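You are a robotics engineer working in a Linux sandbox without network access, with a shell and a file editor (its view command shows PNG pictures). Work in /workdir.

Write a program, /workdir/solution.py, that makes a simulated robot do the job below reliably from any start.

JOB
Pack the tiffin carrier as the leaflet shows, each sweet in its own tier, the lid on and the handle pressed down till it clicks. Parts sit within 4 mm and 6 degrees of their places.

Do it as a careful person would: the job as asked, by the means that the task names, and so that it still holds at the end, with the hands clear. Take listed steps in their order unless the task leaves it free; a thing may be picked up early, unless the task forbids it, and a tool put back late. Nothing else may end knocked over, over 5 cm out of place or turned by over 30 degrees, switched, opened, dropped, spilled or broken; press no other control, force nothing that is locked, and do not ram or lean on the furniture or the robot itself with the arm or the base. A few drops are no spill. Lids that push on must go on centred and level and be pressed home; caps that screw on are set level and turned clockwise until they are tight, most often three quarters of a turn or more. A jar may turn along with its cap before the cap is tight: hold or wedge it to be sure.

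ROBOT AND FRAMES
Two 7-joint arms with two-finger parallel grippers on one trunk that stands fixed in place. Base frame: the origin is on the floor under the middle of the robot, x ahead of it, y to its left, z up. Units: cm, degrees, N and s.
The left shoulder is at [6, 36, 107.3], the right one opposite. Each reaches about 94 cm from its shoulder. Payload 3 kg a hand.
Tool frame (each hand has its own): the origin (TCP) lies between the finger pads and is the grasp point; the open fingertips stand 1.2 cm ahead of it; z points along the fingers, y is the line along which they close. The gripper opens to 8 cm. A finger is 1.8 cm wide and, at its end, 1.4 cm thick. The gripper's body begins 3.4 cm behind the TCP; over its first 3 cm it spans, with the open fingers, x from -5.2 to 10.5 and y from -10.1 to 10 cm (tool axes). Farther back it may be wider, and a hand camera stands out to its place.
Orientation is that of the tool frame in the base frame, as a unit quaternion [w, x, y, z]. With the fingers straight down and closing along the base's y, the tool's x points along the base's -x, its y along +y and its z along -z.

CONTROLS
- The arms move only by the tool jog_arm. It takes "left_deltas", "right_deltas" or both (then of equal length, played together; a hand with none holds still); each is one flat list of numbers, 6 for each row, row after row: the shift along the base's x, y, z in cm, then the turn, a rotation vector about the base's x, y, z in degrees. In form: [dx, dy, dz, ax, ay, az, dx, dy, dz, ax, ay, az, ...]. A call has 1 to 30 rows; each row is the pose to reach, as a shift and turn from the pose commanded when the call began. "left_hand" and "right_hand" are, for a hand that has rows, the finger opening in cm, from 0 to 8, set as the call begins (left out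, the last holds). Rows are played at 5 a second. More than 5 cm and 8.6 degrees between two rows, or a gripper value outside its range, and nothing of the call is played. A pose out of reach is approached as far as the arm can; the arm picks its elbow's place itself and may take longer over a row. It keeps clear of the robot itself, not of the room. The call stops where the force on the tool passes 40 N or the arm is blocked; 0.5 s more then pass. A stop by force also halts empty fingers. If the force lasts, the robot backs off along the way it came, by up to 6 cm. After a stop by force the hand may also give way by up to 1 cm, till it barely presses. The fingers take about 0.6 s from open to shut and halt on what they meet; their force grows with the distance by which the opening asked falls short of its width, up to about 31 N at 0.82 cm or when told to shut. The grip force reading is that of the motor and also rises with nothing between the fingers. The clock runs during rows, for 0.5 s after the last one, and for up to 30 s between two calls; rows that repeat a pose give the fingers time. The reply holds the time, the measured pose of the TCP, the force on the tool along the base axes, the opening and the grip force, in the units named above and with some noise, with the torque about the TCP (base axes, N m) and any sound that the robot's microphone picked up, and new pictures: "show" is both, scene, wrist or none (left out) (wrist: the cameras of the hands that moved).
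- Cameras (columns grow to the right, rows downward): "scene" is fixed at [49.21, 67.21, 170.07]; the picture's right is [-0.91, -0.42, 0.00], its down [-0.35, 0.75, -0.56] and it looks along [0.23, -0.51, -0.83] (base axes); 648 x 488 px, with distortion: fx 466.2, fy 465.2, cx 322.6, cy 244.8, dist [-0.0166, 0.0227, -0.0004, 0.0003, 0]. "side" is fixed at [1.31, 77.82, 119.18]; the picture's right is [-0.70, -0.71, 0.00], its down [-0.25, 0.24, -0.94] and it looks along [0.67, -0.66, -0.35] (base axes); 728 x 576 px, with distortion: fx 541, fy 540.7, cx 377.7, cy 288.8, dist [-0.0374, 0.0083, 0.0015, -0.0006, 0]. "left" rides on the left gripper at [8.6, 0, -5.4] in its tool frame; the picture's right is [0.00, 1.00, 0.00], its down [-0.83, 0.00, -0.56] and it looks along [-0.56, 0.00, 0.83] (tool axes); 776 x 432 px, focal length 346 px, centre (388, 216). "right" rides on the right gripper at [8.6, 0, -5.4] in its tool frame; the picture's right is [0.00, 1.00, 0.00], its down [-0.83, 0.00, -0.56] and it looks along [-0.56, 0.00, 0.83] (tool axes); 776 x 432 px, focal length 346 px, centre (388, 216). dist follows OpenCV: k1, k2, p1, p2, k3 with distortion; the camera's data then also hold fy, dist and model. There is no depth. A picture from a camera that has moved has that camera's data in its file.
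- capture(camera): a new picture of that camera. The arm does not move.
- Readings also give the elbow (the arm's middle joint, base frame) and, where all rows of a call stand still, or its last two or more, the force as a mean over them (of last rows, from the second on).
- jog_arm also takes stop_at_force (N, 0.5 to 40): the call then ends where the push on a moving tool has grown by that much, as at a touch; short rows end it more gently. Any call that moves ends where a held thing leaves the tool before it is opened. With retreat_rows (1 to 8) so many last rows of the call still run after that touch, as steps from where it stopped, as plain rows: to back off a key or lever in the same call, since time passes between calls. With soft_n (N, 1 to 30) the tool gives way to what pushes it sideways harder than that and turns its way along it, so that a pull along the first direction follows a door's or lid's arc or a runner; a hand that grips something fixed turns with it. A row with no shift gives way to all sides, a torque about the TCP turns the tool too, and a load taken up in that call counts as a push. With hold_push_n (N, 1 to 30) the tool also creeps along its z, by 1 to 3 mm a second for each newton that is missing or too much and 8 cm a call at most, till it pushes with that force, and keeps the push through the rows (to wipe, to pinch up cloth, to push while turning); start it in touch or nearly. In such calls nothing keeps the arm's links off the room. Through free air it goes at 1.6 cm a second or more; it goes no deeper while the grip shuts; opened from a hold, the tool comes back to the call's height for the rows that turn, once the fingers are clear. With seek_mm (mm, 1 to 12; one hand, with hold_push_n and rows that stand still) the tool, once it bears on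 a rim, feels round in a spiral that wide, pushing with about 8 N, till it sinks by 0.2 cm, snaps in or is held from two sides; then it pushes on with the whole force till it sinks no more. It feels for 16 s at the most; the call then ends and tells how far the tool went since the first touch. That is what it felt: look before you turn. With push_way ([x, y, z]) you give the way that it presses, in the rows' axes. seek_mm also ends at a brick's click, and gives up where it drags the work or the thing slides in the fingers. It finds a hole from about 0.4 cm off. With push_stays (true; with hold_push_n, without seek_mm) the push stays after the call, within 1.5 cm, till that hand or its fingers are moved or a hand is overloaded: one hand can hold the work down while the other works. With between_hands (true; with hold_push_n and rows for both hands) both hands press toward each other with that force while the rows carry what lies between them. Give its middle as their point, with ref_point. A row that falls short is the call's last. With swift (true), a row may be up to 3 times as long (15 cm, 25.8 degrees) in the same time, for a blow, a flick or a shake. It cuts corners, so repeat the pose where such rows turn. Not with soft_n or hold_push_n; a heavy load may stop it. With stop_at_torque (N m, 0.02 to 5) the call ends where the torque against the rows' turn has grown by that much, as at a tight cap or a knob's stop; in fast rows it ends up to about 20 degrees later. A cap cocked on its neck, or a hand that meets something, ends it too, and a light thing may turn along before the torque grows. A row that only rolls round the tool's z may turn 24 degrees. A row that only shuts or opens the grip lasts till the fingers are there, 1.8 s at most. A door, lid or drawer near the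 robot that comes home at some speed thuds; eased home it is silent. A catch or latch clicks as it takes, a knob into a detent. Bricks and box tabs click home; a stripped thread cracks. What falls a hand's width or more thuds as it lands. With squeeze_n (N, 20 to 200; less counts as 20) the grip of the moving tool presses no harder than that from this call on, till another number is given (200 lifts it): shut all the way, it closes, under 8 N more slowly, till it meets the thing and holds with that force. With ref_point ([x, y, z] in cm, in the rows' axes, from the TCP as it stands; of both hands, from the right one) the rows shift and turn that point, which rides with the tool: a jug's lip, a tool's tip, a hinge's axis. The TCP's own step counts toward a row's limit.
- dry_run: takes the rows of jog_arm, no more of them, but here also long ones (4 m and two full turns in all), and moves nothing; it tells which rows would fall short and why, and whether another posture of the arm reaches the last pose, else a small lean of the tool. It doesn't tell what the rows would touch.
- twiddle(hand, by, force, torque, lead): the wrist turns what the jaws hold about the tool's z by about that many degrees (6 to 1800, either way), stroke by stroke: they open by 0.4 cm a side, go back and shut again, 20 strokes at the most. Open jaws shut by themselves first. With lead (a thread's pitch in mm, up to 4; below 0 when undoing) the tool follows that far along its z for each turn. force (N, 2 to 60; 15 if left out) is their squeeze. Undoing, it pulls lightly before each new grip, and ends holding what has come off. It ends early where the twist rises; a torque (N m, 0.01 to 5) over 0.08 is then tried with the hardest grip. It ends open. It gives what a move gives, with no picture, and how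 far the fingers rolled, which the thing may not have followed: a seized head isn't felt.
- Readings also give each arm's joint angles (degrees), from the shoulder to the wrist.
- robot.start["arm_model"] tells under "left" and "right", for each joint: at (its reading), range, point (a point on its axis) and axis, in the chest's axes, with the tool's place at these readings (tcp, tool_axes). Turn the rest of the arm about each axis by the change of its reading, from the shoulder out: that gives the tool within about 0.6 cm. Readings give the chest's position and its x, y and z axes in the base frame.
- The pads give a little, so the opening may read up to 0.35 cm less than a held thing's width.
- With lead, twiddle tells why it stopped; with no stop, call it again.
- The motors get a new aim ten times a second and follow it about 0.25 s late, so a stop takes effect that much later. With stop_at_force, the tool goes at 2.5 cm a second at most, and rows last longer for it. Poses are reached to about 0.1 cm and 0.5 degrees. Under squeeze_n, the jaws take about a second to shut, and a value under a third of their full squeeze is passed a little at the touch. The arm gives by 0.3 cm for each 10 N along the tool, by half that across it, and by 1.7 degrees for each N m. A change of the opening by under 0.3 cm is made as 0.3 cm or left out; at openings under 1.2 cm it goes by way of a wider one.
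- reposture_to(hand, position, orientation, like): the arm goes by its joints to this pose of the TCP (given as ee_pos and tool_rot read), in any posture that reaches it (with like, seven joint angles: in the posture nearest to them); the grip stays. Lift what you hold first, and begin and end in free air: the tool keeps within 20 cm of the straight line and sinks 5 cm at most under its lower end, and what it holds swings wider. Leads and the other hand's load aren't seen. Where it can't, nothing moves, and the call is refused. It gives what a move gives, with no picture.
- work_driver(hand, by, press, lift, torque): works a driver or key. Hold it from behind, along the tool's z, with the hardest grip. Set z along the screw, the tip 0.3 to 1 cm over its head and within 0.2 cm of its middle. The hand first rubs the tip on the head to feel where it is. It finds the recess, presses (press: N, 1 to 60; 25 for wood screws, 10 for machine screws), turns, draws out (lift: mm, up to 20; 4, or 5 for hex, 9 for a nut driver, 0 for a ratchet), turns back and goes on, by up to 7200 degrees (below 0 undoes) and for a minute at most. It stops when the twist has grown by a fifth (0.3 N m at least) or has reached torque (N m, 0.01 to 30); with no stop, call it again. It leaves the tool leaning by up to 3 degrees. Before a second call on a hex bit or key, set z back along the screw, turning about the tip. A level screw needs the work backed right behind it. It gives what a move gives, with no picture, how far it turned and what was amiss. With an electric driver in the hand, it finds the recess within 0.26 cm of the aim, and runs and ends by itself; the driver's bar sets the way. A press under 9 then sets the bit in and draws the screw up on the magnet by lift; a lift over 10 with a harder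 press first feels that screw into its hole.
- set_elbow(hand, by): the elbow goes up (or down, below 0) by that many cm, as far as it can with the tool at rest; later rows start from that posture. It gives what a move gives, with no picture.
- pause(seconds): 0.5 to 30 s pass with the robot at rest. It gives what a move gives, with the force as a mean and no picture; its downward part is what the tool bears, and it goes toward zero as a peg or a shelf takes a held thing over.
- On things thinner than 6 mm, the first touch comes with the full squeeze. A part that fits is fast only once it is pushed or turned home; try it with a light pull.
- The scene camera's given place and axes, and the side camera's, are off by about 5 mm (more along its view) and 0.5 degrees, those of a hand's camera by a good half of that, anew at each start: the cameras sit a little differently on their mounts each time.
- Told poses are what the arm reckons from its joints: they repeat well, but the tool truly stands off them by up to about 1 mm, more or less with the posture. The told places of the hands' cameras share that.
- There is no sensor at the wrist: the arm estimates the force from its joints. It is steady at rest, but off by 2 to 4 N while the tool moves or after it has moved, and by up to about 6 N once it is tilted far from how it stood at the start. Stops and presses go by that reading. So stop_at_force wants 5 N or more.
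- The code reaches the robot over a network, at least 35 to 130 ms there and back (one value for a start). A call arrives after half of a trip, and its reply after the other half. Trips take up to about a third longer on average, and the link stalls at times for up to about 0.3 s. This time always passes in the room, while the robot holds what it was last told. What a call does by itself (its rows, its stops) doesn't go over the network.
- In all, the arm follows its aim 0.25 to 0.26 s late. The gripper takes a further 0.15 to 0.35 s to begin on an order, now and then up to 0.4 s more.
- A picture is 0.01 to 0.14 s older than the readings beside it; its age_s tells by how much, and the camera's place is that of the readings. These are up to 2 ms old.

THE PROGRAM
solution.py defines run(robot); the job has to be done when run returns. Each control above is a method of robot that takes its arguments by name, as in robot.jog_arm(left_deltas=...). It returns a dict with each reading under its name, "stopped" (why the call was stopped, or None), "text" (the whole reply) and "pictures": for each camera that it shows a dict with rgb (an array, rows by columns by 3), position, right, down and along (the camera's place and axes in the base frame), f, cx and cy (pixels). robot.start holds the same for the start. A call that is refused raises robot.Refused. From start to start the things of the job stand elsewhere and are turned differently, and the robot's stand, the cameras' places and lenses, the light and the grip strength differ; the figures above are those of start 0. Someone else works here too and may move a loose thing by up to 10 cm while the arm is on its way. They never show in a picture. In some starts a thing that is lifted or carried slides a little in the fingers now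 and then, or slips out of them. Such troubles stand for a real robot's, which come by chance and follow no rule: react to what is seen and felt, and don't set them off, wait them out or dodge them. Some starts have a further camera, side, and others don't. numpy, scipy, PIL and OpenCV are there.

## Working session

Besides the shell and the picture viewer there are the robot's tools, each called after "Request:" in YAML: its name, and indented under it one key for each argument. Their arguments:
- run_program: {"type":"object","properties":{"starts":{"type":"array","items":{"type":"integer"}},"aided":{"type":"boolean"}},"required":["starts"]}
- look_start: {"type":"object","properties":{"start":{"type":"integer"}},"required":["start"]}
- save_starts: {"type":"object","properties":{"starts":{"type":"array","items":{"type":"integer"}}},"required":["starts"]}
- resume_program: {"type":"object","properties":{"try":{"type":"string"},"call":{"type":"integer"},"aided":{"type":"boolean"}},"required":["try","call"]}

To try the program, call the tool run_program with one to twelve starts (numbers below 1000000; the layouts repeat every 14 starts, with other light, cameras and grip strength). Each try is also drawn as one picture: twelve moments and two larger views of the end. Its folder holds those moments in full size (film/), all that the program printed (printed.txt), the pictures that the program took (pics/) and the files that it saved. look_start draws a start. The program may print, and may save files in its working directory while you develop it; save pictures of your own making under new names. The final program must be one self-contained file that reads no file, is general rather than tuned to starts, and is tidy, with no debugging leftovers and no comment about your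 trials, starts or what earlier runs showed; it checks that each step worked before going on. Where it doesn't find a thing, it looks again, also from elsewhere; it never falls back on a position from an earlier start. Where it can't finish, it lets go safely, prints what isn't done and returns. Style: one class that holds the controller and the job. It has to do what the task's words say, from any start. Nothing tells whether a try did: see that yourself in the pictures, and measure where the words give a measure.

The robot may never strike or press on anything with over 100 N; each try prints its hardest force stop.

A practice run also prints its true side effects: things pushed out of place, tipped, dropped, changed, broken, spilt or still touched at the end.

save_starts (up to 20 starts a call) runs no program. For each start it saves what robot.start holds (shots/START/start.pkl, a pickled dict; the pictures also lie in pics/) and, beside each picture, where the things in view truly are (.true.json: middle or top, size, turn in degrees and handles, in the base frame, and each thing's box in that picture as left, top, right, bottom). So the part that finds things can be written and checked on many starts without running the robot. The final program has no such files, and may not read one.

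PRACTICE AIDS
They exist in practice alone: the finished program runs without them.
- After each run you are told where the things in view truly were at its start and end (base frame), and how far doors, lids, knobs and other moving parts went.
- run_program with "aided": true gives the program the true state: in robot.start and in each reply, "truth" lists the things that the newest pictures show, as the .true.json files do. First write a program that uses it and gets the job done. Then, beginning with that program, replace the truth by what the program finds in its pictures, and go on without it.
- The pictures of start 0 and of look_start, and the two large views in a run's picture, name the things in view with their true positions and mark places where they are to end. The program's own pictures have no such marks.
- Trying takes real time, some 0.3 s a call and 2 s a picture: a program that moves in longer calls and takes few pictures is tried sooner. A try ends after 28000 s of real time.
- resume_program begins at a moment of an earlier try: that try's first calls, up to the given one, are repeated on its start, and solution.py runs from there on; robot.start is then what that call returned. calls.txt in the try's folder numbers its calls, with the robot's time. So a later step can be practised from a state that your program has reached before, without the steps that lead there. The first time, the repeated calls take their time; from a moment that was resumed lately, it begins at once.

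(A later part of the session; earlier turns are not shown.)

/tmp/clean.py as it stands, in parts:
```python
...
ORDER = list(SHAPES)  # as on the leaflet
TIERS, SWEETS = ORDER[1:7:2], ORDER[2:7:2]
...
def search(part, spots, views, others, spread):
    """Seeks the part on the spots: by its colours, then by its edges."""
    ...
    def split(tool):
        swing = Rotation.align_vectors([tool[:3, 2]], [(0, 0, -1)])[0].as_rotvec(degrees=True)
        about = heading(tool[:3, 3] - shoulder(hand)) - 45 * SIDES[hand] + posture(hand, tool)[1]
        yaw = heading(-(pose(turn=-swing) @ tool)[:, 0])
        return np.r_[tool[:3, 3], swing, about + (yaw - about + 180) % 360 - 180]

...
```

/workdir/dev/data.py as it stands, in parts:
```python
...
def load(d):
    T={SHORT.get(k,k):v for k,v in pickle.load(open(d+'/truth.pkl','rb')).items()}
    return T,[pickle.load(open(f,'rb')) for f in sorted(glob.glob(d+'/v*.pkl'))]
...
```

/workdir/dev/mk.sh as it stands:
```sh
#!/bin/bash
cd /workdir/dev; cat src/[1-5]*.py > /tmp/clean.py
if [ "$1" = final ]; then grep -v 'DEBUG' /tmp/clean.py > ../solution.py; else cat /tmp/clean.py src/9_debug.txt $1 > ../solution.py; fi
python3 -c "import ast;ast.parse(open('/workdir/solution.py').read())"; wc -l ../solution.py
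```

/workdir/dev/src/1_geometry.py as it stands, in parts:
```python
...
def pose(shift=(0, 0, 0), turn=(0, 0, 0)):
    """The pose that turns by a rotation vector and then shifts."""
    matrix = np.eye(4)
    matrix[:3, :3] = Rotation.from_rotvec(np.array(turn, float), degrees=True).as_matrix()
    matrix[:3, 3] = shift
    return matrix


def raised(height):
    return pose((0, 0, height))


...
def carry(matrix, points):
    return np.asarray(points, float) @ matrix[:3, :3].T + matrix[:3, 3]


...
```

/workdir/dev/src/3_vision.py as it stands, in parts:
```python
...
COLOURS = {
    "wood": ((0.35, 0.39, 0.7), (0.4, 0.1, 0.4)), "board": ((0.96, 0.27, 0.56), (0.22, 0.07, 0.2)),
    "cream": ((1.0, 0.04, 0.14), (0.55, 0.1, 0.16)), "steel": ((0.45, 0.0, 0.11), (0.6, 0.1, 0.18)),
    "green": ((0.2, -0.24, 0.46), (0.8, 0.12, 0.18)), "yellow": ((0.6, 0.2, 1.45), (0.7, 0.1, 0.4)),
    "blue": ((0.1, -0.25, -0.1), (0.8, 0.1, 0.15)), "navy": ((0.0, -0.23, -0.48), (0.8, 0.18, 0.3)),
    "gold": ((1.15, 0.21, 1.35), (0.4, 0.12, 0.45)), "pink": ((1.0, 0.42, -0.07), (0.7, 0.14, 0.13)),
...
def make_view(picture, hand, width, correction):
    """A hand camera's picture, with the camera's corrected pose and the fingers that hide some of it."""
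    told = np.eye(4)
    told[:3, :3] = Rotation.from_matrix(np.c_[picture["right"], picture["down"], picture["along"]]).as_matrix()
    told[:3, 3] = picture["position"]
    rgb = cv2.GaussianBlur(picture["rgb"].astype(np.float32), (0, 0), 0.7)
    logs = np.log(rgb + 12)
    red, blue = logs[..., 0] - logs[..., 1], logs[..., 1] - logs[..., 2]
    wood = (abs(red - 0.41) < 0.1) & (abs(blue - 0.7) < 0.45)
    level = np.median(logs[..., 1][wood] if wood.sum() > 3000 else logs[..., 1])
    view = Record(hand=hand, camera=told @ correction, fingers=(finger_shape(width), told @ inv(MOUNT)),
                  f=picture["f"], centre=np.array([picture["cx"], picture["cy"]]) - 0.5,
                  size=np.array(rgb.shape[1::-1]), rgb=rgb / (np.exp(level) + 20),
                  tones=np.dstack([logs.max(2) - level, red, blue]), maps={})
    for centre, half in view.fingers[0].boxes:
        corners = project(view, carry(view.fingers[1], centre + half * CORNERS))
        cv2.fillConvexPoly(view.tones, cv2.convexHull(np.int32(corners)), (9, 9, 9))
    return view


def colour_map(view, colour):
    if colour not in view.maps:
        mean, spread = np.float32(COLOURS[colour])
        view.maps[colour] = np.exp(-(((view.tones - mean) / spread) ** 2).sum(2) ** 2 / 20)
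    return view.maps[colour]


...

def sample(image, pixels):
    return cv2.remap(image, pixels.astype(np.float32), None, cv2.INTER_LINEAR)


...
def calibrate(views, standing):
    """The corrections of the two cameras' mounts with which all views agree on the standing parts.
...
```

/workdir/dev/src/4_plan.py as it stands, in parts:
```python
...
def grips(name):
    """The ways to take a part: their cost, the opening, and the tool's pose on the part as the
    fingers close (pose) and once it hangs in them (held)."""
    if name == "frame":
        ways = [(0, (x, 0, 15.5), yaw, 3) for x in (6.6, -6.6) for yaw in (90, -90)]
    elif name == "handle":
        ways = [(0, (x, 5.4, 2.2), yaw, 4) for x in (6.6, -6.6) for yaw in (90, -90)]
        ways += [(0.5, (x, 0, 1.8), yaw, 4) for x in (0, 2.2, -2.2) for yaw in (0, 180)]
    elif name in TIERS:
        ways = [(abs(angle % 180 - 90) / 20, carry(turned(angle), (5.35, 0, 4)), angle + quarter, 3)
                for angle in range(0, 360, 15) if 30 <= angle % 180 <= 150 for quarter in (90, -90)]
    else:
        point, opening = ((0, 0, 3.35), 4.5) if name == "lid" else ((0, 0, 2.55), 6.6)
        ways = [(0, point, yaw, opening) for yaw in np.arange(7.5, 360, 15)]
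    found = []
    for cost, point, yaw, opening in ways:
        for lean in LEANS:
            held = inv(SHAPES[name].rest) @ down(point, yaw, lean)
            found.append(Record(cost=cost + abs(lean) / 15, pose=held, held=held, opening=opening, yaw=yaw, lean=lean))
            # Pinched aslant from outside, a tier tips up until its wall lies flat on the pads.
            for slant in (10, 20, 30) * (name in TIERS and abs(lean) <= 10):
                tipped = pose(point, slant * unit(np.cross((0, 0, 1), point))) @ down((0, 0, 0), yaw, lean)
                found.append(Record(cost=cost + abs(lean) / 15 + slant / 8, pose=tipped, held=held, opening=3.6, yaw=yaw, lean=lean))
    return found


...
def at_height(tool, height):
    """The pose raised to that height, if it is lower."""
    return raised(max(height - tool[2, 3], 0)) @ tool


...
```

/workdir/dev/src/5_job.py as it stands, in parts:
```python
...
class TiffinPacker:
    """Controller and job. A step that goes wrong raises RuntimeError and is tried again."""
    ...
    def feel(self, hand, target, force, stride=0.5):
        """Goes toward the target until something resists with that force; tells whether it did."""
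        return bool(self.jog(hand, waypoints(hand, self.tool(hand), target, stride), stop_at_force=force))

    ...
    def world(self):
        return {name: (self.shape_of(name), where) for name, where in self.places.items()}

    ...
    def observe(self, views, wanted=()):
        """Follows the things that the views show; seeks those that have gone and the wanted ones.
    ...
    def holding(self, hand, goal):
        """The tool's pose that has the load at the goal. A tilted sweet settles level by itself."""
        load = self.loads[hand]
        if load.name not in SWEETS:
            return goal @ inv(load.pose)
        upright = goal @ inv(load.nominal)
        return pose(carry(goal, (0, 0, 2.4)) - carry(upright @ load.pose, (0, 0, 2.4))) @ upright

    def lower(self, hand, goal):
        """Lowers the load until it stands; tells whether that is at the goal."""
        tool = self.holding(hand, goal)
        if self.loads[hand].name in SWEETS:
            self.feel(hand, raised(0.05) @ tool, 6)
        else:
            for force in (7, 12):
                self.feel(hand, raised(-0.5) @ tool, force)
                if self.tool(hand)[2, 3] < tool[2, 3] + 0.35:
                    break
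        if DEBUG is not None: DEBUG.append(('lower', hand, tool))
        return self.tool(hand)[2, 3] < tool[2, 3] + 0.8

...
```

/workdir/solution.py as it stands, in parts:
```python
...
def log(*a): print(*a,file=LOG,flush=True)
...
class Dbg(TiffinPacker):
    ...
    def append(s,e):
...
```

```bash
cd /workdir/runs && python3 - <<'EOF'
import glob,re,numpy as np
rows=[]
for f in glob.glob('01[67]_*/log.txt')+glob.glob('02[04]_*/log.txt'):
    L=open(f).read().split('\n')
    for i,l in enumerate(L):
        m=re.search(r'c\d+ t\d+ [lr] \[(\S+), (\S+), (\S+)\] F \[(\S+), (\S+), (\S+)\] w (5\.[34]) (\S+) (\S+)',l)
        if m and any('SEAT' in x or 'UNSEEN' in x for x in L[i:i+5]):
            z=float(m[3]); h=min((z-72-s for s in (0.92,5.72,10.52)),key=lambda h:abs(h-2.8))
            t=re.search(r'c\d+ t(\d+)',L[i+1]); rows.append((round(h,2),float(m[7]),float(m[8]),float(m[9])))
rows.sort()
print(' '.join('%.2f:%.1f>%.2f'%r[:3] for r in rows if r[0]<3.0))
EOF
cd ../dev; sed -n 1,12p ../runs/024_start44/printed.txt >/dev/null; grep -E "TROUBLE|PICK|held thing.*w None|w None.*held thing|thud" ../runs/024_start44/log.txt | cut -c1-150
```

```text
0.78:5.4>5.38 2.36:5.3>5.16 2.39:5.3>5.11 2.43:5.3>5.24 2.43:5.3>5.27 2.45:5.3>5.26 2.45:5.3>5.28 2.45:5.3>5.28 2.46:5.3>5.33 2.47:5.3>5.29 2.47:5.3>5.31 2.49:5.3>5.24 2.49:5.3>5.26 2.49:5.3>5.28 2.49:5.3>5.28 2.49:5.3>5.29 2.50:5.3>5.36 2.52:5.3>5.25 2.53:5.3>5.26 2.53:5.3>5.29 2.55:5.3>5.26 2.55:5.3>5.28 2.55:5.3>5.28 2.55:5.3>5.33 2.55:5.3>5.33 2.55:5.3>5.33 2.56:5.3>5.29 2.57:5.3>5.30 2.58:5.3>5.28 2.58:5.3>5.28 2.59:5.3>5.25 2.59:5.3>5.33 2.60:5.3>5.25 2.60:5.3>5.26 2.60:5.3>5.28 2.61:5.3>5.28 2.61:5.3>5.35 2.62:5.3>5.28 2.62:5.3>5.34 2.62:5.3>5.34 2.63:5.3>5.31 2.63:5.3>5.32 2.64:5.3>5.30 2.64:5.3>5.32 2.65:5.3>5.29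 2.66:5.3>5.24 2.66:5.4>5.39 2.67:5.3>5.34 2.68:5.3>5.24 2.68:5.3>5.26 2.68:5.3>5.32 2.68:5.4>5.37 2.71:5.3>5.33 2.72:5.4>5.45 2.73:5.4>5.42 2.74:5.3>5.29 2.74:5.3>5.29 2.75:5.3>5.31 2.76:5.4>5.41 2.77:5.3>5.28 2.77:5.3>5.33 2.79:5.3>5.28 2.81:5.3>5.28 2.81:5.3>5.29 2.81:5.4>5.38 2.81:5.4>5.40 2.82:5.4>5.38 2.83:5.4>5.44 2.84:5.4>5.42 2.84:5.4>5.42 2.85:5.4>5.37 2.86:5.4>5.42 2.87:5.3>5.28 2.87:5.4>5.35 2.88:5.3>5.32 2.89:5.4>5.34 2.90:5.4>5.42 2.92:5.4>5.34 2.93:5.4>5.36 2.93:5.4>5.38 2.95:5.4>5.38 2.95:5.4>5.38 2.97:5.4>5.41 2.97:5.4>5.41 2.99:5.4>5.38 2.99:5.4>5.41
PICK c18 green tier left cost 0.5 lean 0 yaw 0 slant 0 from [81.41 59.39 71.93] to [82.57 24.8  72.32]
PICK c48 palm cake right cost 2.9 lean 0 yaw 112.5 slant 0 from [ 71.25 -17.97  71.95] to [ 58. -14.  72.]
PICK c71 palm cake left cost 1.6 lean 0 yaw 277.5 slant 0 from [ 58.08 -13.9   71.97] to [82.6  24.8  72.92]
   c84 t128 l [58.15, -13.9, 76.32] F [-1.5, -0.5, 0.1] w None 4.47 2.4 stopped in row 1 (left hand): the held thing  
PICK c106 yellow tier left cost 0.4 lean 0 yaw 180 slant 0 from [71.54 41.38 72.01] to [82.59 24.8  77.12]
PICK c137 cotton cake left cost 1.7 lean 0 yaw 322.5 slant 0 from [65.22 21.   72.75] to [82.59 24.83 77.72]
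PICK c195 blue tier left cost 3.7 lean -20 yaw 180 slant 0 from [83.77  5.99 72.02] to [82.65 24.84 81.92]
   c209 t278 l [81.56, 3.29, 84.56] F [-1.1, -1.0, 0.9] w None 0.0 24.1 stopped in row 4 (left hand): the held thing  
TROUBLE c209 the blue tier slipped out of the fingers
PICK c214 blue tier left cost 3.7 lean -20 yaw 180 slant 0 from [83.55  7.06 72.01] to [82.64 24.85 81.92]
PICK c246 coconut custard left cost 1.8 lean 0 yaw 322.5 slant 0 from [59.04 -1.66 71.92] to [82.84 24.95 82.52]
TROUBLE c268 the coconut custard slipped out of the fingers
PICK c273 coconut custard left cost 1.9 lean 0 yaw 7.5 slant 0 from [64.2  -3.68 71.85] to [82.87 24.96 82.52]
   c287 t382 l [79.26, 17.66, 91.75] F [0.0, -0.1, 0.7] w None 4.51 1.8 stopped in row 19 (left hand): the held thing 
PICK c329 lid left cost 0.6 lean 0 yaw 337.5 slant 0 from [63.87 63.27 72.09] to [82.83 24.96 86.55]
   c341 t442 l [72.71, 56.07, 77.55] F [-0.9, 0.7, 1.3] w None 0.0 23.7 stopped in row 6 (left hand): the held thing  
TROUBLE c341 the lid slipped out of the fingers
PICK c346 lid left cost 0.6 lean 0 yaw 337.5 slant 0 from [67.77 60.27 72.07] to [82.83 24.97 86.55]
PICK c381 handle right cost 5.8 lean -10 yaw -90 slant 0 from [ 87.96 -17.38  73.8 ] to [ 73. -20.  84.]
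TROUBLE c393 the handle slipped out of the fingers
PICK c400 handle right cost 3.4 lean 10 yaw -90 slant 0 from [ 79.62 -22.25  73.81] to [ 73. -12.  80.]
   c423 t553 r [66.44, -15.95, 97.86] F [2.7, 0.7, -1.7] w None 4.0 0.1 stopped in row 3 (left hand): the held thing  
TROUBLE c426 the handle slipped out of the fingers
PICK c431 handle right cost 3.6 lean 0 yaw 0 slant 0 from [ 75.6  -10.7   71.97] to [66. -9. 72.]
PICK c452 handle left cost 0.7 lean 0 yaw 180 slant 0 from [66.22 -8.95 71.91] to [82.84 24.96 87.8 ]
```

```bash
cd /workdir/runs && sed -n '/PICK c381/,/PICK c452/p' 024_start44/log.txt | cut -c1-170; sed -n '418,428p' 024_start44/calls.txt; grep -h -A3 " w 4.0 " 02[04]_start*/log.txt | grep -E " r \[.*w None 4.0.*held" | cut -c1-150
```

```text
PICK c381 handle right cost 5.8 lean -10 yaw -90 slant 0 from [ 87.96 -17.38  73.8 ] to [ 73. -20.  84.]
  obs c385 handle err[-0.13  0.11 -0.1 ] yaw-0.2 tilt98.3/98  
  obs c387 handle err[-0.12  0.05 -0.01] yaw0.2 tilt98.4/98  
   c389 t500 r [83.51, -12.29, 74.3] F [2.6, 2.3, -0.7] w None 4.0 0.0  
   c390 t501 r [83.52, -12.28, 74.34] F [1.4, 2.5, -0.7] w 0.0 1.3 30.0  
  load c392 handle sup 0.77/0.97 n68 d [ 0.23  0.14 -0.12] [-0.3  0.4 -0.5] err[-0.28 -0.07  0.04] yaw0.9 tilt98.7/98
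   c393 t505 r [72.19, -20.08, 80.37] F [2.0, 1.3, -2.2] w None 0.0 23.5 stopped in row 11 (right hand): the held thin 
TROUBLE c393 the handle slipped out of the fingers
  REPOSTURE c396 right [-7.9, -28.8, -3.7, 146.0, -2.0, 62.5, -10.5] None
PICK c400 handle right cost 3.4 lean 10 yaw -90 slant 0 from [ 79.62 -22.25  73.81] to [ 73. -12.  80.]
  obs c404 handle err[-0.09  0.06  0.01] yaw-0.1 tilt98.2/98  
  obs c406 handle err[-0.1   0.   -0.03] yaw-0.0 tilt98.2/98  
   c408 t530 r [73.28, -19.61, 74.3] F [1.6, -0.8, -0.7] w None 3.98 0.1  
   c409 t531 r [73.28, -19.62, 74.3] F [2.2, -1.1, 0.3] w 0.0 1.3 30.0  
  load c411 handle sup 0.81/0.72 n43 d [-0.01  0.08 -0.09] [-0.2  0.2 -0.1] err[-0.12 -0.06 -0.01] yaw0.1 tilt98.7/98
  conveyed c411-412 4s
  load c413 handle sup 0.95/0.95 n43 d [0.02 0.02 0.08] [ 0.1  0.4 -0.1] err[-0.13 -0.06 -0.01] yaw0.2 tilt41.3/40
  load c417 handle sup 0.95/0.89 n44 d [0.01 0.01 0.04] [ 0.   0.  -0.1] err[-0.17  0.05 -0.04] yaw0.2 tilt41.4/40
   c419 t548 l [72.93, -7.35, 84.93] F [1.4, 0.5, 0.1] w None 4.51 0.1  
   c420 t549 l [72.93, -7.34, 84.88] F [1.4, -0.4, 0.6] w 0.0 1.69 29.8  
   c421 t550 r [66.48, -11.55, 81.1] F [2.1, 1.6, -1.7] w 4.0 4.0 0.1  
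   c423 t553 r [66.44, -15.95, 97.86] F [2.7, 0.7, -1.7] w None 4.0 0.1 stopped in row 3 (left hand): the held thing  
  REPOSTURE c425 right [-7.9, -28.6, -3.5, 145.9, -2.1, 62.7, -10.0] None
TROUBLE c426 the handle slipped out of the fingers
PICK c431 handle right cost 3.6 lean 0 yaw 0 slant 0 from [ 75.6  -10.7   71.97] to [66. -9. 72.]
  REPOSTURE c433 left [-7.5, -28.7, -4.1, 145.8, -2.0, 62.8, -10.4] None
  obs c436 handle err[-0.01  0.15  0.08] yaw-0.5 tilt0.8/0  
  obs c438 handle err[-0.02  0.19  0.25] yaw-0.4 tilt1.0/0  
   c440 t587 r [75.62, -10.67, 78.8] F [0.3, -0.8, 0.8] w None 4.51 0.0  
   c441 t589 r [75.65, -10.71, 78.75] F [0.8, 0.6, 4.1] w 0.0 1.69 29.8  
  load c443 handle sup 0.75/0.68 n55 d [-0.01  0.13 -0.01] [ 1.6 -0.2  0.4] err[-0.01  0.14  0.11] yaw-0.9 tilt1.5/2
  conveyed c443-444 3s
   c445 t595 r [66.18, -8.99, 78.68] F [2.8, 1.7, 0.0] w None 1.69 30.0 stopped in row 7 (right hand): the force on t 
  lowered [0.05 0.02 0.09]
   c446 t596 r [66.19, -8.99, 78.68] F [2.7, 1.4, 0.0] w 3.69 3.7 0.2  
PICK c452 handle left cost 0.7 lean 0 yaw 180 slant 0 from [66.22 -8.95 71.91] to [82.84 24.96 87.8 ]
418 545.9 s jog_arm
419 547.9 s jog_arm
420 549.0 s jog_arm
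421 550.1 s jog_arm
422 551.8 s jog_arm
423 553.0 s jog_arm
424 557.3 s jog_arm
425 562.4 s reposture_to
426 567.1 s jog_arm
427 568.1 s jog_arm
428 571.0 s jog_arm
   c423 t553 r [66.44, -15.95, 97.86] F [2.7, 0.7, -1.7] w None 4.0 0.1 stopped in row 3 (left hand): the held thing  
```

```bash
cd /workdir/dev && python3 - <<'EOF'
def rep(a,b):
    global s
    assert s.count(a)==1,(a,s.count(a)); s=s.replace(a,b)
p='src/5_job.py'; s=open(p).read()
rep('''        """The tool's pose that has the load at the goal. A tilted sweet settles level by itself."""''','''        """The tool's pose that has the load at the goal.

        A tilted sweet settles level by itself. The fingers go no deeper for one that sits high
        in them, as they would wedge in the tier.
        """''')
rep('''        return pose(carry(goal, (0, 0, 2.4)) - carry(upright @ load.pose, (0, 0, 2.4))) @ upright
''','''        shift = carry(goal, (0, 0, 2.4)) - carry(upright @ load.pose, (0, 0, 2.4))
        return at_height(pose(shift) @ upright, upright[2, 3])
''')
rep("self.feel(hand, raised(0.05) @ tool, 6)","self.feel(hand, tool, 6)")
open(p,'w').write(s)
p='src/4_plan.py'; s=open(p).read()
rep("((0, 0, 2.55), 6.6)","((0, 0, 2.68), 6.6)")
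open(p,'w').write(s)
p='src/3_vision.py'; s=open(p).read()
a=s.index('def colour_map'); b=s.index('def sample')
s=s[:a]+'''def remembered(make):
    """Has each view keep the last few maps that were made of it."""
    def recall(view, *key):
        view.maps[make, key] = found = view.maps.pop((make, key)) if (make, key) in view.maps else make(view, *key)
        if len(view.maps) > 6:
            del view.maps[next(iter(view.maps))]
        return found
    return recall


@remembered
def colour_map(view, colour):
    mean, spread = np.float32(COLOURS[colour])
    return np.exp(-(((view.tones - mean) / spread) ** 2).sum(2) ** 2 / 20)


def structure_tensor(image):
    dx, dy = (np.atleast_3d(cv2.Sobel(image, cv2.CV_32F, a, 1 - a, scale=1 / 8)) for a in (1, 0))
    return np.dstack([(dx * dx).sum(2), (dx * dy).sum(2), (dy * dy).sum(2)])


@remembered
def edge_map(view, tint, blur=None):
    """The structure tensor of the picture or of a tint; with a blur, one in which all clear edges count alike."""
    if blur is None:
        return view.edges if tint is None else structure_tensor(colour_map(view, tint))
    tensor = edge_map(view, tint)
    return cv2.GaussianBlur(tensor / (tensor[..., :1] + tensor[..., 2:] + 0.004), (0, 0), blur)


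'''+s[b:]
rep("rgb=rgb / (np.exp(level) + 20),","edges=structure_tensor(rgb / (np.exp(level) + 20)),")
open(p,'w').write(s)
EOF
cat > t10.py <<'EOF'
import sys,glob,time,pickle,resource
exec(''.join(open(f).read() for f in sorted(glob.glob('/workdir/dev/src/[1-5]*.py'))))
mem=lambda:resource.getrusage(0).ru_maxrss//1000
print('base',mem())
fs=sorted(glob.glob('/workdir/runs/'+sys.argv[1]+'/v*.pkl'))[:6]
class Rb: start={}
j=TiffinPacker(Rb); V=[make_view(*pickle.load(open(f,'rb'))['args']) for f in fs]; print('views',mem())
t=time.time(); print(len(j.observe(V,ORDER)),time.time()-t,mem())
calibrate(V,[x for n,x in j.world().items() if n not in SWEETS]); print(time.time()-t,mem())
t=time.time(); V=V[:2]; j.observe(V,ORDER); print(time.time()-t)
EOF
OMP_NUM_THREADS=1 python3 t10.py 024_start44; git diff --stat 2>/dev/null | tail -1
```

```text
base 101
views 175
9 13.064557552337646 264
14.55500864982605 264
0.6891984939575195
```

```bash
cd /workdir/dev && ./mk.sh && rm -f ../runs/017_*/v*.pkl ../runs/02[1-3]_*/v*.pkl
```

```text
1430 ../solution.py
```

Request:
run_program:
  starts: [43,46,48,49,50,51,52,53,54,55,56,57]
  aided: true

```text
start 43: the program ran to its end; ended at 444 s after 324 calls; force stops 0; side effects: none; picture: runs/025_start43/film.png
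truly, at the start (base frame, cm): tiffin frame middle [71.6, 10.5, 80.7], turned 84.0 degrees; green tiffin tier middle [84.0, 28.2, 74.6], turned -108.0 degrees; palm cake middle [62.9, -25.4, 74.1], turned 52.0 degrees; yellow tiffin tier middle [64.8, 41.8, 74.6], turned -78.0 degrees; cotton cake middle [61.8, -14.0, 74.4], turned 171.0 degrees; blue tiffin tier middle [85.4, -3.4, 74.6], turned -86.0 degrees; coconut custard middle [66.4, 25.8, 73.6], turned 72.0 degrees; tiffin lid middle [82.1, 48.7, 73.8], turned 146.0 degrees; tiffin handle middle [78.5, -21.3, 73.3], turned 161.0 degrees; sweets board middle [62.4, -12.6, 72.4], turned -84.0 degrees
truly, at the end (base frame, cm): tiffin frame middle [68.0, 8.1, 80.7], turned 91.0 degrees; green tiffin tier middle [68.0, 8.1, 74.9], turned 90.0 degrees; palm cake middle [67.9, 8.2, 74.5], turned 71.0 degrees; yellow tiffin tier middle [68.1, 8.1, 79.7], turned -89.0 degrees; cotton cake middle [68.1, 8.2, 79.3], turned -143.0 degrees; blue tiffin tier middle [68.1, 8.1, 84.5], turned -89.0 degrees; coconut custard middle [68.1, 8.2, 84.1], turned 147.0 degrees; tiffin lid middle [68.2, 8.1, 88.3], turned 117.0 degrees; tiffin handle middle [68.0, 8.1, 91.5], turned -90.0 degrees
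The carrier is packed and its handle has clicked.
MB 273 t 443.8 calls 324 packed 9

start 46: the program ran to its end; ended at 473 s after 347 calls; force stops 0; side effects: none; picture: runs/025_start46/film.png
truly, at the start (base frame, cm): tiffin frame middle [83.0, 14.7, 80.7], turned 151.0 degrees; green tiffin tier middle [87.6, 38.8, 74.6], turned 74.0 degrees; palm cake middle [74.7, -31.9, 73.6], turned 152.0 degrees; yellow tiffin tier middle [65.8, 34.5, 74.6], turned 4.0 degrees; cotton cake middle [59.9, -9.9, 74.4], turned 47.0 degrees; blue tiffin tier middle [86.7, -7.3, 74.6], turned 105.0 degrees; coconut custard middle [74.9, -22.6, 73.6], turned 96.0 degrees; tiffin lid middle [70.8, 52.0, 73.8], turned -179.0 degrees; tiffin handle middle [71.8, -3.6, 73.3], turned 87.0 degrees; sweets board middle [61.5, -2.7, 72.4], turned -91.0 degrees
truly, at the end (base frame, cm): tiffin frame middle [62.9, 16.0, 80.7], turned -90.0 degrees; green tiffin tier middle [62.8, 16.0, 74.9], turned -90.0 degrees; palm cake middle [62.8, 16.0, 74.5], turned -179.0 degrees; yellow tiffin tier middle [62.8, 16.1, 79.7], turned -90.0 degrees; cotton cake middle [62.8, 16.3, 79.3], turned 121.0 degrees; blue tiffin tier middle [62.8, 16.0, 84.5], turned 90.0 degrees; coconut custard middle [62.7, 16.1, 84.1], turned 169.0 degrees; tiffin lid middle [62.8, 16.1, 88.3], turned 151.0 degrees; tiffin handle middle [62.9, 16.0, 91.5], turned -90.0 degrees
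The carrier is packed and its handle has clicked.
MB 273 t 473.4 calls 347 packed 9

start 48: the program ran to its end; ended at 482 s after 333 calls; force stops 0; side effects: none; picture: runs/025_start48/film.png
truly, at the start (base frame, cm): tiffin frame middle [82.7, 10.3, 80.7], turned 100.0 degrees; green tiffin tier middle [85.9, 29.7, 74.6], turned 10.0 degrees; palm cake middle [65.7, -15.0, 74.4], turned 54.0 degrees; yellow tiffin tier middle [63.2, 28.7, 74.6], turned -121.0 degrees; cotton cake middle [62.8, 12.6, 73.6], turned 58.0 degrees; blue tiffin tier middle [79.8, -13.1, 74.6], turned -164.0 degrees; coconut custard middle [66.1, 3.9, 73.6], turned -127.0 degrees; tiffin lid middle [73.9, 48.9, 73.8], turned -48.0 degrees; tiffin handle middle [81.7, -33.7, 73.3], turned 8.0 degrees; sweets board middle [65.3, -16.1, 72.4], turned -90.0 degrees
truly, at the end (base frame, cm): tiffin frame middle [66.1, 64.0, 80.7], turned 90.0 degrees; green tiffin tier middle [66.1, 64.0, 74.9], turned 90.0 degrees; palm cake middle [66.1, 64.0, 74.5], turned 128.0 degrees; yellow tiffin tier middle [66.2, 64.0, 79.7], turned -90.0 degrees; cotton cake middle [66.2, 63.9, 79.3], turned 117.0 degrees; blue tiffin tier middle [66.2, 64.1, 84.5], turned -90.0 degrees; coconut custard middle [66.1, 64.1, 84.1], turned 173.0 degrees; tiffin lid middle [66.2, 64.0, 88.3], turned -48.0 degrees; tiffin handle middle [66.1, 64.0, 91.5], turned -90.0 degrees
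The carrier is packed and its handle has clicked.
MB 281 t 482.0 calls 333 packed 9

start 49: the program ran to its end; ended at 513 s after 357 calls; force stops 0; side effects: none; picture: runs/025_start49/film.png
truly, at the start (base frame, cm): tiffin frame middle [83.4, 18.8, 80.7], turned -110.0 degrees; green tiffin tier middle [85.2, 37.1, 74.6], turned 20.0 degrees; palm cake middle [63.1, 5.2, 73.6], turned -22.0 degrees; yellow tiffin tier middle [66.2, 29.1, 74.6], turned -68.0 degrees; cotton cake middle [71.6, 13.2, 73.6], turned 92.0 degrees; blue tiffin tier middle [87.0, -2.4, 74.6], turned -89.0 degrees; coconut custard middle [65.2, -10.0, 74.4], turned -42.0 degrees; tiffin lid middle [70.0, 55.9, 73.8], turned 119.0 degrees; tiffin handle middle [90.1, -20.8, 73.3], turned 1.0 degrees; sweets board middle [68.7, -12.4, 72.4], turned -79.0 degrees
truly, at the end (base frame, cm): tiffin frame middle [72.1, 70.9, 80.7], turned -87.0 degrees; green tiffin tier middle [72.1, 70.9, 74.9], turned 93.0 degrees; palm cake middle [72.1, 70.8, 74.5], turned 40.0 degrees; yellow tiffin tier middle [72.1, 71.0, 79.7], turned -87.0 degrees; cotton cake middle [72.1, 70.9, 79.3], turned -175.0 degrees; blue tiffin tier middle [72.1, 71.0, 84.5], turned -87.0 degrees; coconut custard middle [72.2, 71.0, 84.1], turned -85.0 degrees; tiffin lid middle [72.2, 71.0, 88.3], turned 62.0 degrees; tiffin handle middle [72.1, 70.9, 91.5], turned -87.0 degrees
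The carrier is packed and its handle has clicked.
MB 271 t 513.0 calls 357 packed 9

start 50: the program ran to its end; ended at 547 s after 403 calls; force stops 0; side effects: none; picture: runs/025_start50/film.png
truly, at the start (base frame, cm): tiffin frame middle [82.8, 16.9, 80.7], turned 146.0 degrees; green tiffin tier middle [79.8, 39.8, 74.6], turned 156.0 degrees; palm cake middle [60.3, 19.3, 73.6], turned 69.0 degrees; yellow tiffin tier middle [62.3, 35.6, 74.6], turned 101.0 degrees; cotton cake middle [58.8, 2.9, 74.1], turned -121.0 degrees; blue tiffin tier middle [81.5, -1.6, 74.6], turned -91.0 degrees; coconut custard middle [71.9, -25.2, 73.6], turned -157.0 degrees; tiffin lid middle [80.0, 57.0, 73.8], turned -109.0 degrees; tiffin handle middle [85.2, -22.1, 73.3], turned -116.0 degrees; sweets board middle [64.5, -5.0, 72.4], turned -90.0 degrees
truly, at the end (base frame, cm): tiffin frame middle [75.0, 23.2, 80.7], turned -90.0 degrees; green tiffin tier middle [75.0, 23.2, 74.9], turned 90.0 degrees; palm cake middle [74.9, 23.2, 74.5], turned -97.0 degrees; yellow tiffin tier middle [75.0, 23.2, 79.7], turned 90.0 degrees; cotton cake middle [75.0, 23.2, 79.3], turned -167.0 degrees; blue tiffin tier middle [75.0, 23.2, 84.5], turned -90.0 degrees; coconut custard middle [75.0, 23.1, 84.1], turned 143.0 degrees; tiffin lid middle [75.0, 23.2, 88.3], turned -138.0 degrees; tiffin handle middle [75.0, 23.2, 91.5], turned -90.0 degrees
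Trouble: the green tier slipped out of the fingers.
The carrier is packed and its handle has clicked.
MB 271 t 546.5 calls 403 packed 9

start 51: the program ran to its end; ended at 515 s after 345 calls; force stops 0; side effects: none; picture: runs/025_start51/film.png
truly, at the start (base frame, cm): tiffin frame middle [81.2, 12.1, 80.7], turned -20.0 degrees; green tiffin tier middle [82.9, 48.9, 74.6], turned 53.0 degrees; palm cake middle [63.9, 4.4, 73.6], turned -104.0 degrees; yellow tiffin tier middle [64.2, 17.5, 74.6], turned 101.0 degrees; cotton cake middle [84.1, 28.1, 73.6], turned 39.0 degrees; blue tiffin tier middle [83.1, -6.7, 74.6], turned -175.0 degrees; coconut custard middle [57.5, -5.5, 73.6], turned -110.0 degrees; tiffin lid middle [64.9, 45.3, 73.8], turned -29.0 degrees; tiffin handle middle [78.1, -23.5, 73.3], turned -138.0 degrees; sweets board middle [64.5, -10.0, 72.4], turned -90.0 degrees
truly, at the end (base frame, cm): tiffin frame middle [74.0, 68.0, 80.7], turned 90.0 degrees; green tiffin tier middle [74.1, 68.1, 74.9], turned 90.0 degrees; palm cake middle [74.1, 68.1, 74.5], turned -105.0 degrees; yellow tiffin tier middle [74.1, 68.0, 79.7], turned 90.0 degrees; cotton cake middle [74.0, 68.1, 79.3], turned -37.0 degrees; blue tiffin tier middle [74.0, 68.0, 84.5], turned -90.0 degrees; coconut custard middle [74.0, 68.0, 84.1], turned -110.0 degrees; tiffin lid middle [74.0, 68.0, 88.3], turned -14.0 degrees; tiffin handle middle [74.0, 68.0, 91.5], turned -90.0 degrees
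Trouble: the blue tier isn't where it was.
The carrier is packed and its handle has clicked.
MB 273 t 515.1 calls 345 packed 9

start 52: the program ran to its end; ended at 505 s after 352 calls; force stops 0; side effects: none; picture: runs/025_start52/film.png
truly, at the start (base frame, cm): tiffin frame middle [66.1, 7.8, 80.7], turned -154.0 degrees; green tiffin tier middle [85.9, 32.8, 74.6], turned -133.0 degrees; palm cake middle [67.2, -24.3, 74.4], turned -167.0 degrees; yellow tiffin tier middle [64.5, 30.7, 74.6], turned 106.0 degrees; cotton cake middle [80.6, 18.9, 73.6], turned -113.0 degrees; blue tiffin tier middle [86.2, -8.6, 74.6], turned 135.0 degrees; coconut custard middle [76.2, -26.5, 73.6], turned -65.0 degrees; tiffin lid middle [66.4, 51.5, 73.8], turned -4.0 degrees; tiffin handle middle [91.0, -28.6, 73.3], turned -147.0 degrees; sweets board middle [64.2, -14.9, 72.4], turned -87.0 degrees
truly, at the end (base frame, cm): tiffin frame middle [64.1, 14.0, 80.7], turned -91.0 degrees; green tiffin tier middle [64.1, 14.0, 74.9], turned 89.0 degrees; palm cake middle [64.0, 14.1, 74.5], turned -167.0 degrees; yellow tiffin tier middle [64.2, 14.1, 79.7], turned 89.0 degrees; cotton cake middle [64.3, 14.0, 79.3], turned -8.0 degrees; blue tiffin tier middle [64.0, 14.1, 84.5], turned 89.0 degrees; coconut custard middle [64.1, 14.1, 84.1], turned 10.0 degrees; tiffin lid middle [64.0, 14.0, 88.3], turned -35.0 degrees; tiffin handle middle [64.1, 14.0, 91.5], turned -91.0 degrees
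The carrier is packed and its handle has clicked.
MB 273 t 504.8 calls 352 packed 9

start 53: the program ran to its end; ended at 596 s after 413 calls; force stops 0; side effects: none; picture: runs/025_start53/film.png
truly, at the start (base frame, cm): tiffin frame middle [75.6, 15.6, 80.7], turned -82.0 degrees; green tiffin tier middle [90.4, 23.9, 74.6], turned -93.0 degrees; palm cake middle [61.1, 2.8, 74.1], turned -87.0 degrees; yellow tiffin tier middle [67.6, 33.6, 74.6], turned 13.0 degrees; cotton cake middle [63.7, 18.6, 73.6], turned -6.0 degrees; blue tiffin tier middle [78.7, -9.1, 74.6], turned 177.0 degrees; coconut custard middle [77.0, 1.6, 73.6], turned 81.0 degrees; tiffin lid middle [77.7, 52.9, 73.8], turned -75.0 degrees; tiffin handle middle [76.9, -27.9, 73.3], turned 116.0 degrees; sweets board middle [64.5, -10.0, 72.4], turned -90.0 degrees
truly, at the end (base frame, cm): tiffin frame middle [65.0, 68.8, 80.7], turned -91.0 degrees; green tiffin tier middle [64.9, 68.8, 74.9], turned -91.0 degrees; palm cake middle [64.8, 68.9, 74.5], turned 46.0 degrees; yellow tiffin tier middle [64.9, 68.9, 79.7], turned -91.0 degrees; cotton cake middle [64.9, 68.9, 79.3], turned 8.0 degrees; blue tiffin tier middle [64.9, 68.9, 84.5], turned 89.0 degrees; coconut custard middle [64.9, 68.9, 84.1], turned 51.0 degrees; tiffin lid middle [64.8, 68.9, 88.3], turned -62.0 degrees; tiffin handle middle [65.0, 68.8, 91.5], turned -91.0 degrees
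Trouble: the blue tier doesn't go down all the way.
The carrier is packed and its handle has clicked.
MB 276 t 595.5 calls 413 packed 9

start 54: the program ran to its end; ended at 627 s after 435 calls; force stops 0; side effects: none; picture: runs/025_start54/film.png
truly, at the start (base frame, cm): tiffin frame middle [65.0, 27.8, 80.7], turned -30.0 degrees; green tiffin tier middle [91.7, 30.4, 74.6], turned -87.0 degrees; palm cake middle [68.6, -33.7, 73.6], turned -34.0 degrees; yellow tiffin tier middle [63.3, 5.8, 74.6], turned -85.0 degrees; cotton cake middle [78.5, 13.0, 73.6], turned -46.0 degrees; blue tiffin tier middle [88.3, -8.4, 74.6], turned -24.0 degrees; coconut custard middle [70.5, -16.6, 74.2], turned -49.0 degrees; tiffin lid middle [76.6, 52.1, 73.8], turned -150.0 degrees; tiffin handle middle [84.0, -25.5, 73.3], turned -22.0 degrees; sweets board middle [65.4, -14.9, 72.4], turned -90.0 degrees
truly, at the end (base frame, cm): tiffin frame middle [65.0, 27.8, 80.7], turned -30.0 degrees; green tiffin tier middle [65.0, 27.8, 74.9], turned 151.0 degrees; palm cake middle [65.0, 27.9, 74.5], turned -90.0 degrees; yellow tiffin tier middle [64.9, 27.8, 79.7], turned -29.0 degrees; cotton cake middle [65.0, 27.7, 79.3], turned 0.0 degrees; blue tiffin tier middle [64.9, 27.9, 84.5], turned -30.0 degrees; coconut custard middle [65.0, 28.0, 84.1], turned 2.0 degrees; tiffin lid middle [64.9, 28.0, 88.3], turned -165.0 degrees; tiffin handle middle [65.0, 27.8, 91.5], turned -30.0 degrees
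Trouble: the green tier isn't where it was.
Trouble: the handle slipped out of the fingers.
Trouble: the handle slipped out of the fingers.
The carrier is packed and its handle has clicked.
MB 278 t 626.6 calls 435 packed 9

start 55: the program ran to its end; ended at 584 s after 391 calls; force stops 0; side effects: none; picture: runs/025_start55/film.png
truly, at the start (base frame, cm): tiffin frame middle [78.6, 12.2, 80.7], turned 47.0 degrees; green tiffin tier middle [82.8, 31.8, 74.6], turned -144.0 degrees; palm cake middle [58.3, -25.1, 74.0], turned 174.0 degrees; yellow tiffin tier middle [64.1, 32.8, 74.6], turned -112.0 degrees; cotton cake middle [64.4, 0.7, 73.6], turned 74.0 degrees; blue tiffin tier middle [77.7, -11.4, 74.6], turned -108.0 degrees; coconut custard middle [62.3, 11.5, 73.6], turned -7.0 degrees; tiffin lid middle [83.5, 54.7, 73.8], turned -96.0 degrees; tiffin handle middle [91.1, -30.9, 73.3], turned 140.0 degrees; sweets board middle [64.5, -15.0, 72.4], turned -90.0 degrees
truly, at the end (base frame, cm): tiffin frame middle [78.6, 12.1, 80.7], turned 48.0 degrees; green tiffin tier middle [78.7, 12.1, 74.9], turned -132.0 degrees; palm cake middle [78.7, 12.1, 74.5], turned -5.0 degrees; yellow tiffin tier middle [78.7, 12.0, 79.7], turned -132.0 degrees; cotton cake middle [78.7, 12.1, 79.3], turned 94.0 degrees; blue tiffin tier middle [78.7, 12.1, 84.5], turned -132.0 degrees; coconut custard middle [78.7, 12.0, 84.1], turned -79.0 degrees; tiffin lid middle [78.7, 12.1, 88.3], turned -153.0 degrees; tiffin handle middle [78.6, 12.1, 91.5], turned -132.0 degrees
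Trouble: the palm cake isn't where it was.
Trouble: the palm cake isn't where it was.
Trouble: the palm cake isn't where it was.
Trouble: the palm cake isn't where it was.
Trouble: the palm cake isn't where it was.
The carrier is packed and its handle has clicked.
MB 277 t 583.8 calls 391 packed 9

start 56: the program ran to its end; ended at 589 s after 432 calls; force stops 0; side effects: none; picture: runs/025_start56/film.png
truly, at the start (base frame, cm): tiffin frame middle [76.3, 3.9, 80.7], turned -92.0 degrees; green tiffin tier middle [88.2, 30.6, 74.6], turned -96.0 degrees; palm cake middle [61.5, -35.6, 73.6], turned 131.0 degrees; yellow tiffin tier middle [69.9, 22.8, 74.6], turned -180.0 degrees; cotton cake middle [61.1, -12.4, 74.4], turned 113.0 degrees; blue tiffin tier middle [81.3, -14.1, 74.6], turned -152.0 degrees; coconut custard middle [60.8, -21.0, 74.4], turned 173.0 degrees; tiffin lid middle [72.7, 51.1, 73.8], turned -52.0 degrees; tiffin handle middle [81.3, -33.6, 73.3], turned -150.0 degrees; sweets board middle [63.6, -18.4, 72.4], turned -104.0 degrees
truly, at the end (base frame, cm): tiffin frame middle [77.3, 3.9, 80.7], turned -92.0 degrees; green tiffin tier middle [77.4, 3.9, 74.9], turned -92.0 degrees; palm cake middle [77.5, 3.8, 74.5], turned 38.0 degrees; yellow tiffin tier middle [77.3, 3.8, 79.7], turned 89.0 degrees; cotton cake middle [77.4, 3.9, 79.3], turned -168.0 degrees; blue tiffin tier middle [77.4, 3.9, 84.5], turned -92.0 degrees; coconut custard middle [77.4, 3.9, 84.1], turned -111.0 degrees; tiffin lid middle [77.4, 3.9, 88.3], turned -98.0 degrees; tiffin handle middle [77.3, 3.9, 91.5], turned -92.0 degrees
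Trouble: the green tier slipped out of the fingers.
Trouble: the green tier slipped out of the fingers.
The carrier is packed and its handle has clicked.
MB 276 t 588.4 calls 432 packed 9

start 57: the program ran to its end; ended at 487 s after 351 calls; force stops 0; side effects: none; picture: runs/025_start57/film.png
truly, at the start (base frame, cm): tiffin frame middle [71.6, 10.5, 80.7], turned 84.0 degrees; green tiffin tier middle [84.0, 28.2, 74.6], turned -108.0 degrees; palm cake middle [62.9, -25.4, 74.1], turned 52.0 degrees; yellow tiffin tier middle [64.8, 41.8, 74.6], turned -78.0 degrees; cotton cake middle [61.8, -14.0, 74.4], turned 171.0 degrees; blue tiffin tier middle [85.4, -3.4, 74.6], turned -86.0 degrees; coconut custard middle [66.4, 25.8, 73.6], turned 72.0 degrees; tiffin lid middle [82.1, 48.7, 73.8], turned 146.0 degrees; tiffin handle middle [78.5, -21.3, 73.3], turned 161.0 degrees; sweets board middle [62.4, -12.6, 72.4], turned -84.0 degrees
truly, at the end (base frame, cm): tiffin frame middle [68.0, 8.0, 80.7], turned 89.0 degrees; green tiffin tier middle [68.0, 8.1, 74.9], turned 89.0 degrees; palm cake middle [68.0, 8.1, 74.5], turned 68.0 degrees; yellow tiffin tier middle [68.0, 8.1, 79.7], turned -91.0 degrees; cotton cake middle [68.0, 8.1, 79.3], turned 156.0 degrees; blue tiffin tier middle [68.1, 8.1, 84.5], turned -90.0 degrees; coconut custard middle [68.1, 8.2, 84.1], turned 56.0 degrees; tiffin lid middle [68.1, 8.2, 88.3], turned 116.0 degrees; tiffin handle middle [68.0, 8.0, 91.5], turned -91.0 degrees
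The carrier is packed and its handle has clicked.
MB 275 t 487.3 calls 351 packed 9
```

```bash
cd /workdir/runs; sed -n '/PICK c[0-9]* palm/,/PICK c[0-9]* yellow/p' 025_start55/log.txt | cut -c1-160 | head -36; echo; grep -B16 -A12 TROUBLE 025_start53/log.txt | cut -c1-170
```

```text
PICK c52 palm cake left cost 3.2 lean 20 yaw 172.5 slant 0 from [ 58.47 -25.13  72.03] to [78. 40. 72.]
  obs c57 palm cake err[-0.23  0.03 -0.39] yaw0.0 tilt2.7/13  
  obs c59 palm cake UNSEEN  MISS ['palm cake']
TROUBLE c59 the palm cake isn't where it was
PICK c65 palm cake left cost 3.2 lean 20 yaw 172.5 slant 0 from [ 58.49 -25.06  71.99] to [78. 40. 72.]
  obs c70 palm cake err[-0.3  -0.01 -0.28] yaw0.0 tilt3.6/13  
  obs c72 palm cake UNSEEN  MISS ['palm cake']
TROUBLE c72 the palm cake isn't where it was
PICK c78 palm cake left cost 3.3 lean 20 yaw 172.5 slant 0 from [ 58.5  -25.12  72.09] to [78. 40. 72.]
  obs c83 palm cake err[-0.28  0.   -0.26] yaw0.0 tilt4.2/13  
  obs c85 palm cake UNSEEN  MISS ['palm cake']
TROUBLE c85 the palm cake isn't where it was
PICK c91 palm cake left cost 3.3 lean 20 yaw 172.5 slant 0 from [ 58.52 -25.12  72.11] to [78. 40. 72.]
  obs c96 palm cake err[-0.27  0.02 -0.23] yaw0.0 tilt4.5/13  
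  obs c98 palm cake UNSEEN  MISS ['palm cake']
TROUBLE c98 the palm cake isn't where it was
PICK c104 palm cake left cost 3.3 lean 20 yaw 172.5 slant 0 from [ 58.52 -25.11  72.13] to [78. 40. 72.]
  obs c109 palm cake err[-0.27  0.01 -0.19] yaw0.0 tilt4.8/13  
  obs c111 palm cake UNSEEN  MISS ['palm cake']
TROUBLE c111 the palm cake isn't where it was
PICK c117 palm cake right cost 3.4 lean 0 yaw 7.5 slant 0 from [ 58.55 -25.08  72.17] to [ 57. -16.  72.]
  obs c121 palm cake err[ 0.03  0.01 -0.03] yaw0.0 tilt6.2/13  
  obs c123 palm cake err[-0.    0.02  0.04] yaw0.0 tilt8.7/13  
   c125 t226 r [58.26, -25.14, 75.03] F [-0.3, -0.5, 1.1] w None 6.6 0.1  
   c126 t228 r [58.25, -25.13, 75.04] F [-0.4, -0.5, 1.1] w 5.1 5.1 0.0  
   c127 t228 r [58.25, -25.13, 75.04] F [-0.5, -0.4, 1.2] w 4.5 4.56 1.8  
  load c130 palm cake sup 0.38/0.38 n47 d [ 0.01 -0.01  0.02] [ 0.1 -1.1  0. ] err[ 0.06  0.   -0.13] yaw0.0 tilt9.8/13
  conveyed c130-131 2s
   c132 t235 r [57.03, -16.03, 74.7] F [-0.9, 0.1, 1.0] w None 4.54 1.2  
  lowered [ 0.03 -0.03  0.02]
   c133 t236 r [56.96, -16.05, 74.69] F [-0.3, -0.4, 0.7] w 6.54 6.54 0.0  
PICK c139 palm cake left cost 1.1 lean 0 yaw 187.5 slant 0 from [ 57.13 -16.04  71.96] to [78.71 12.18 72.92]
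  obs c143 palm cake err[-0.01 -0.02 -0.01] yaw0.0 tilt0.3/0  
  obs c145 palm cake err[0.03 0.02 0.05] yaw0.0 tilt0.3/0  
   c147 t258 l [56.89, -16.08, 74.63] F [0.3, 1.8, -0.1] w None 6.6 0.0  
   c148 t259 l [56.91, -16.08, 74.65] F [0.6, 1.8, 0.1] w 5.1 5.1 0.1  

  obs c212 cotton cake err[-0.15  0.05  0.06] yaw0.0 tilt0.1/0  
  SEAT c212 cotton cake [-0.08 -0.03 -0.  ] 0.0 err[-0.15  0.05  0.07] yaw0.0 tilt0.0/0 true [-0.1  0.1  5.7]
PICK c216 blue tier left cost 4.6 lean -20 yaw 180 slant 0 from [78.53 -9.13 71.95] to [64.89 68.86 81.92]
  obs c220 blue tier err[-0.14  0.1   0.02] yaw-0.4 tilt0.2/0  
  obs c222 blue tier err[-0.09  0.08 -0.01] yaw-0.3 tilt0.2/0  
   c224 t331 l [78.85, -3.66, 76.0] F [2.3, 0.5, -0.7] w None 2.96 0.0  
   c225 t333 l [78.89, -3.66, 76.02] F [2.3, 1.6, 1.5] w 0.0 0.42 43.9  
  load c227 blue tier sup 0.77/0.81 n48 d [-0.04  0.03 -0.01] [-0.3 -0.2  0.3] err[-0.06  0.06  0.03] yaw-0.5 tilt0.9/1
  conveyed c227-230 11s
  load c233 blue tier sup 0.68/0.74 n50 d [ 0.02  0.01 -0.03] [ 0.1 -0.1  0.2] err[-0.04  0.11  0.07] yaw0.3 tilt0.3/0
  obs c233 frame err[-0.13  0.17  0.05] yaw0.2 tilt0.0/0  
  load c239 blue tier sup 0.71/0.87 n31 d [ 0.21 -0.04 -0.44] [-0.4  1.3  1. ] err[-0.04  0.63  0.3 ] yaw-1.3 tilt1.5/1
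  obs c239 frame err[-0.14  0.14  0.05] yaw-1.0 tilt0.0/0  
   c244 t357 l [70.11, 68.51, 89.72] F [1.1, -1.7, -1.3] w None 0.42 44.4 stopped in row 4 (left hand): the force on th 
   c245 t359 l [70.12, 68.46, 89.68] F [3.4, -1.6, 1.2] w None 0.42 43.6 stopped in row 4 (left hand): the force on th 
  lowered [-0.06  0.05  4.14]
TROUBLE c245 the blue tier doesn't go down all the way
  conveyed c247-249 6s
   c250 t369 l [73.97, 37.47, 76.0] F [1.2, -1.4, -0.7] w None 0.42 44.2 stopped in row 6 (left hand): the force on th 
   c251 t371 l [74.0, 37.48, 75.99] F [1.4, -0.3, -0.9] w None 0.42 44.2 stopped in row 2 (left hand): the force on th 
  lowered [0.03 0.03 0.37]
   c252 t372 l [74.0, 37.48, 75.99] F [1.5, -0.8, -0.8] w 2.42 2.39 0.0  
  REPOSTURE c256 left [-7.7, -28.7, -3.9, 145.9, -2.1, 62.9, -10.0] None
PICK c260 blue tier left cost 0.4 lean 0 yaw 180 slant 0 from [71.35 32.76 72.05] to [64.94 68.85 81.92]
  obs c264 blue tier err[-0.02  0.12  0.04] yaw-0.6 tilt0.2/0  
  obs c266 blue tier err[0.   0.12 0.02] yaw-0.6 tilt0.0/0  
   c268 t394 l [74.03, 37.53, 75.91] F [1.2, 0.0, 0.7] w None 3.0 0.1  
   c269 t396 l [73.99, 37.52, 75.99] F [-0.7, 0.7, -0.1] w 0.0 0.42 44.0  
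  load c271 blue tier sup 0.92/0.95 n59 d [-0.06  0.03 -0.07] [-0.8  0.   1.2] err[-0.05  0.04 -0.05] yaw-0.6 tilt0.9/1
```

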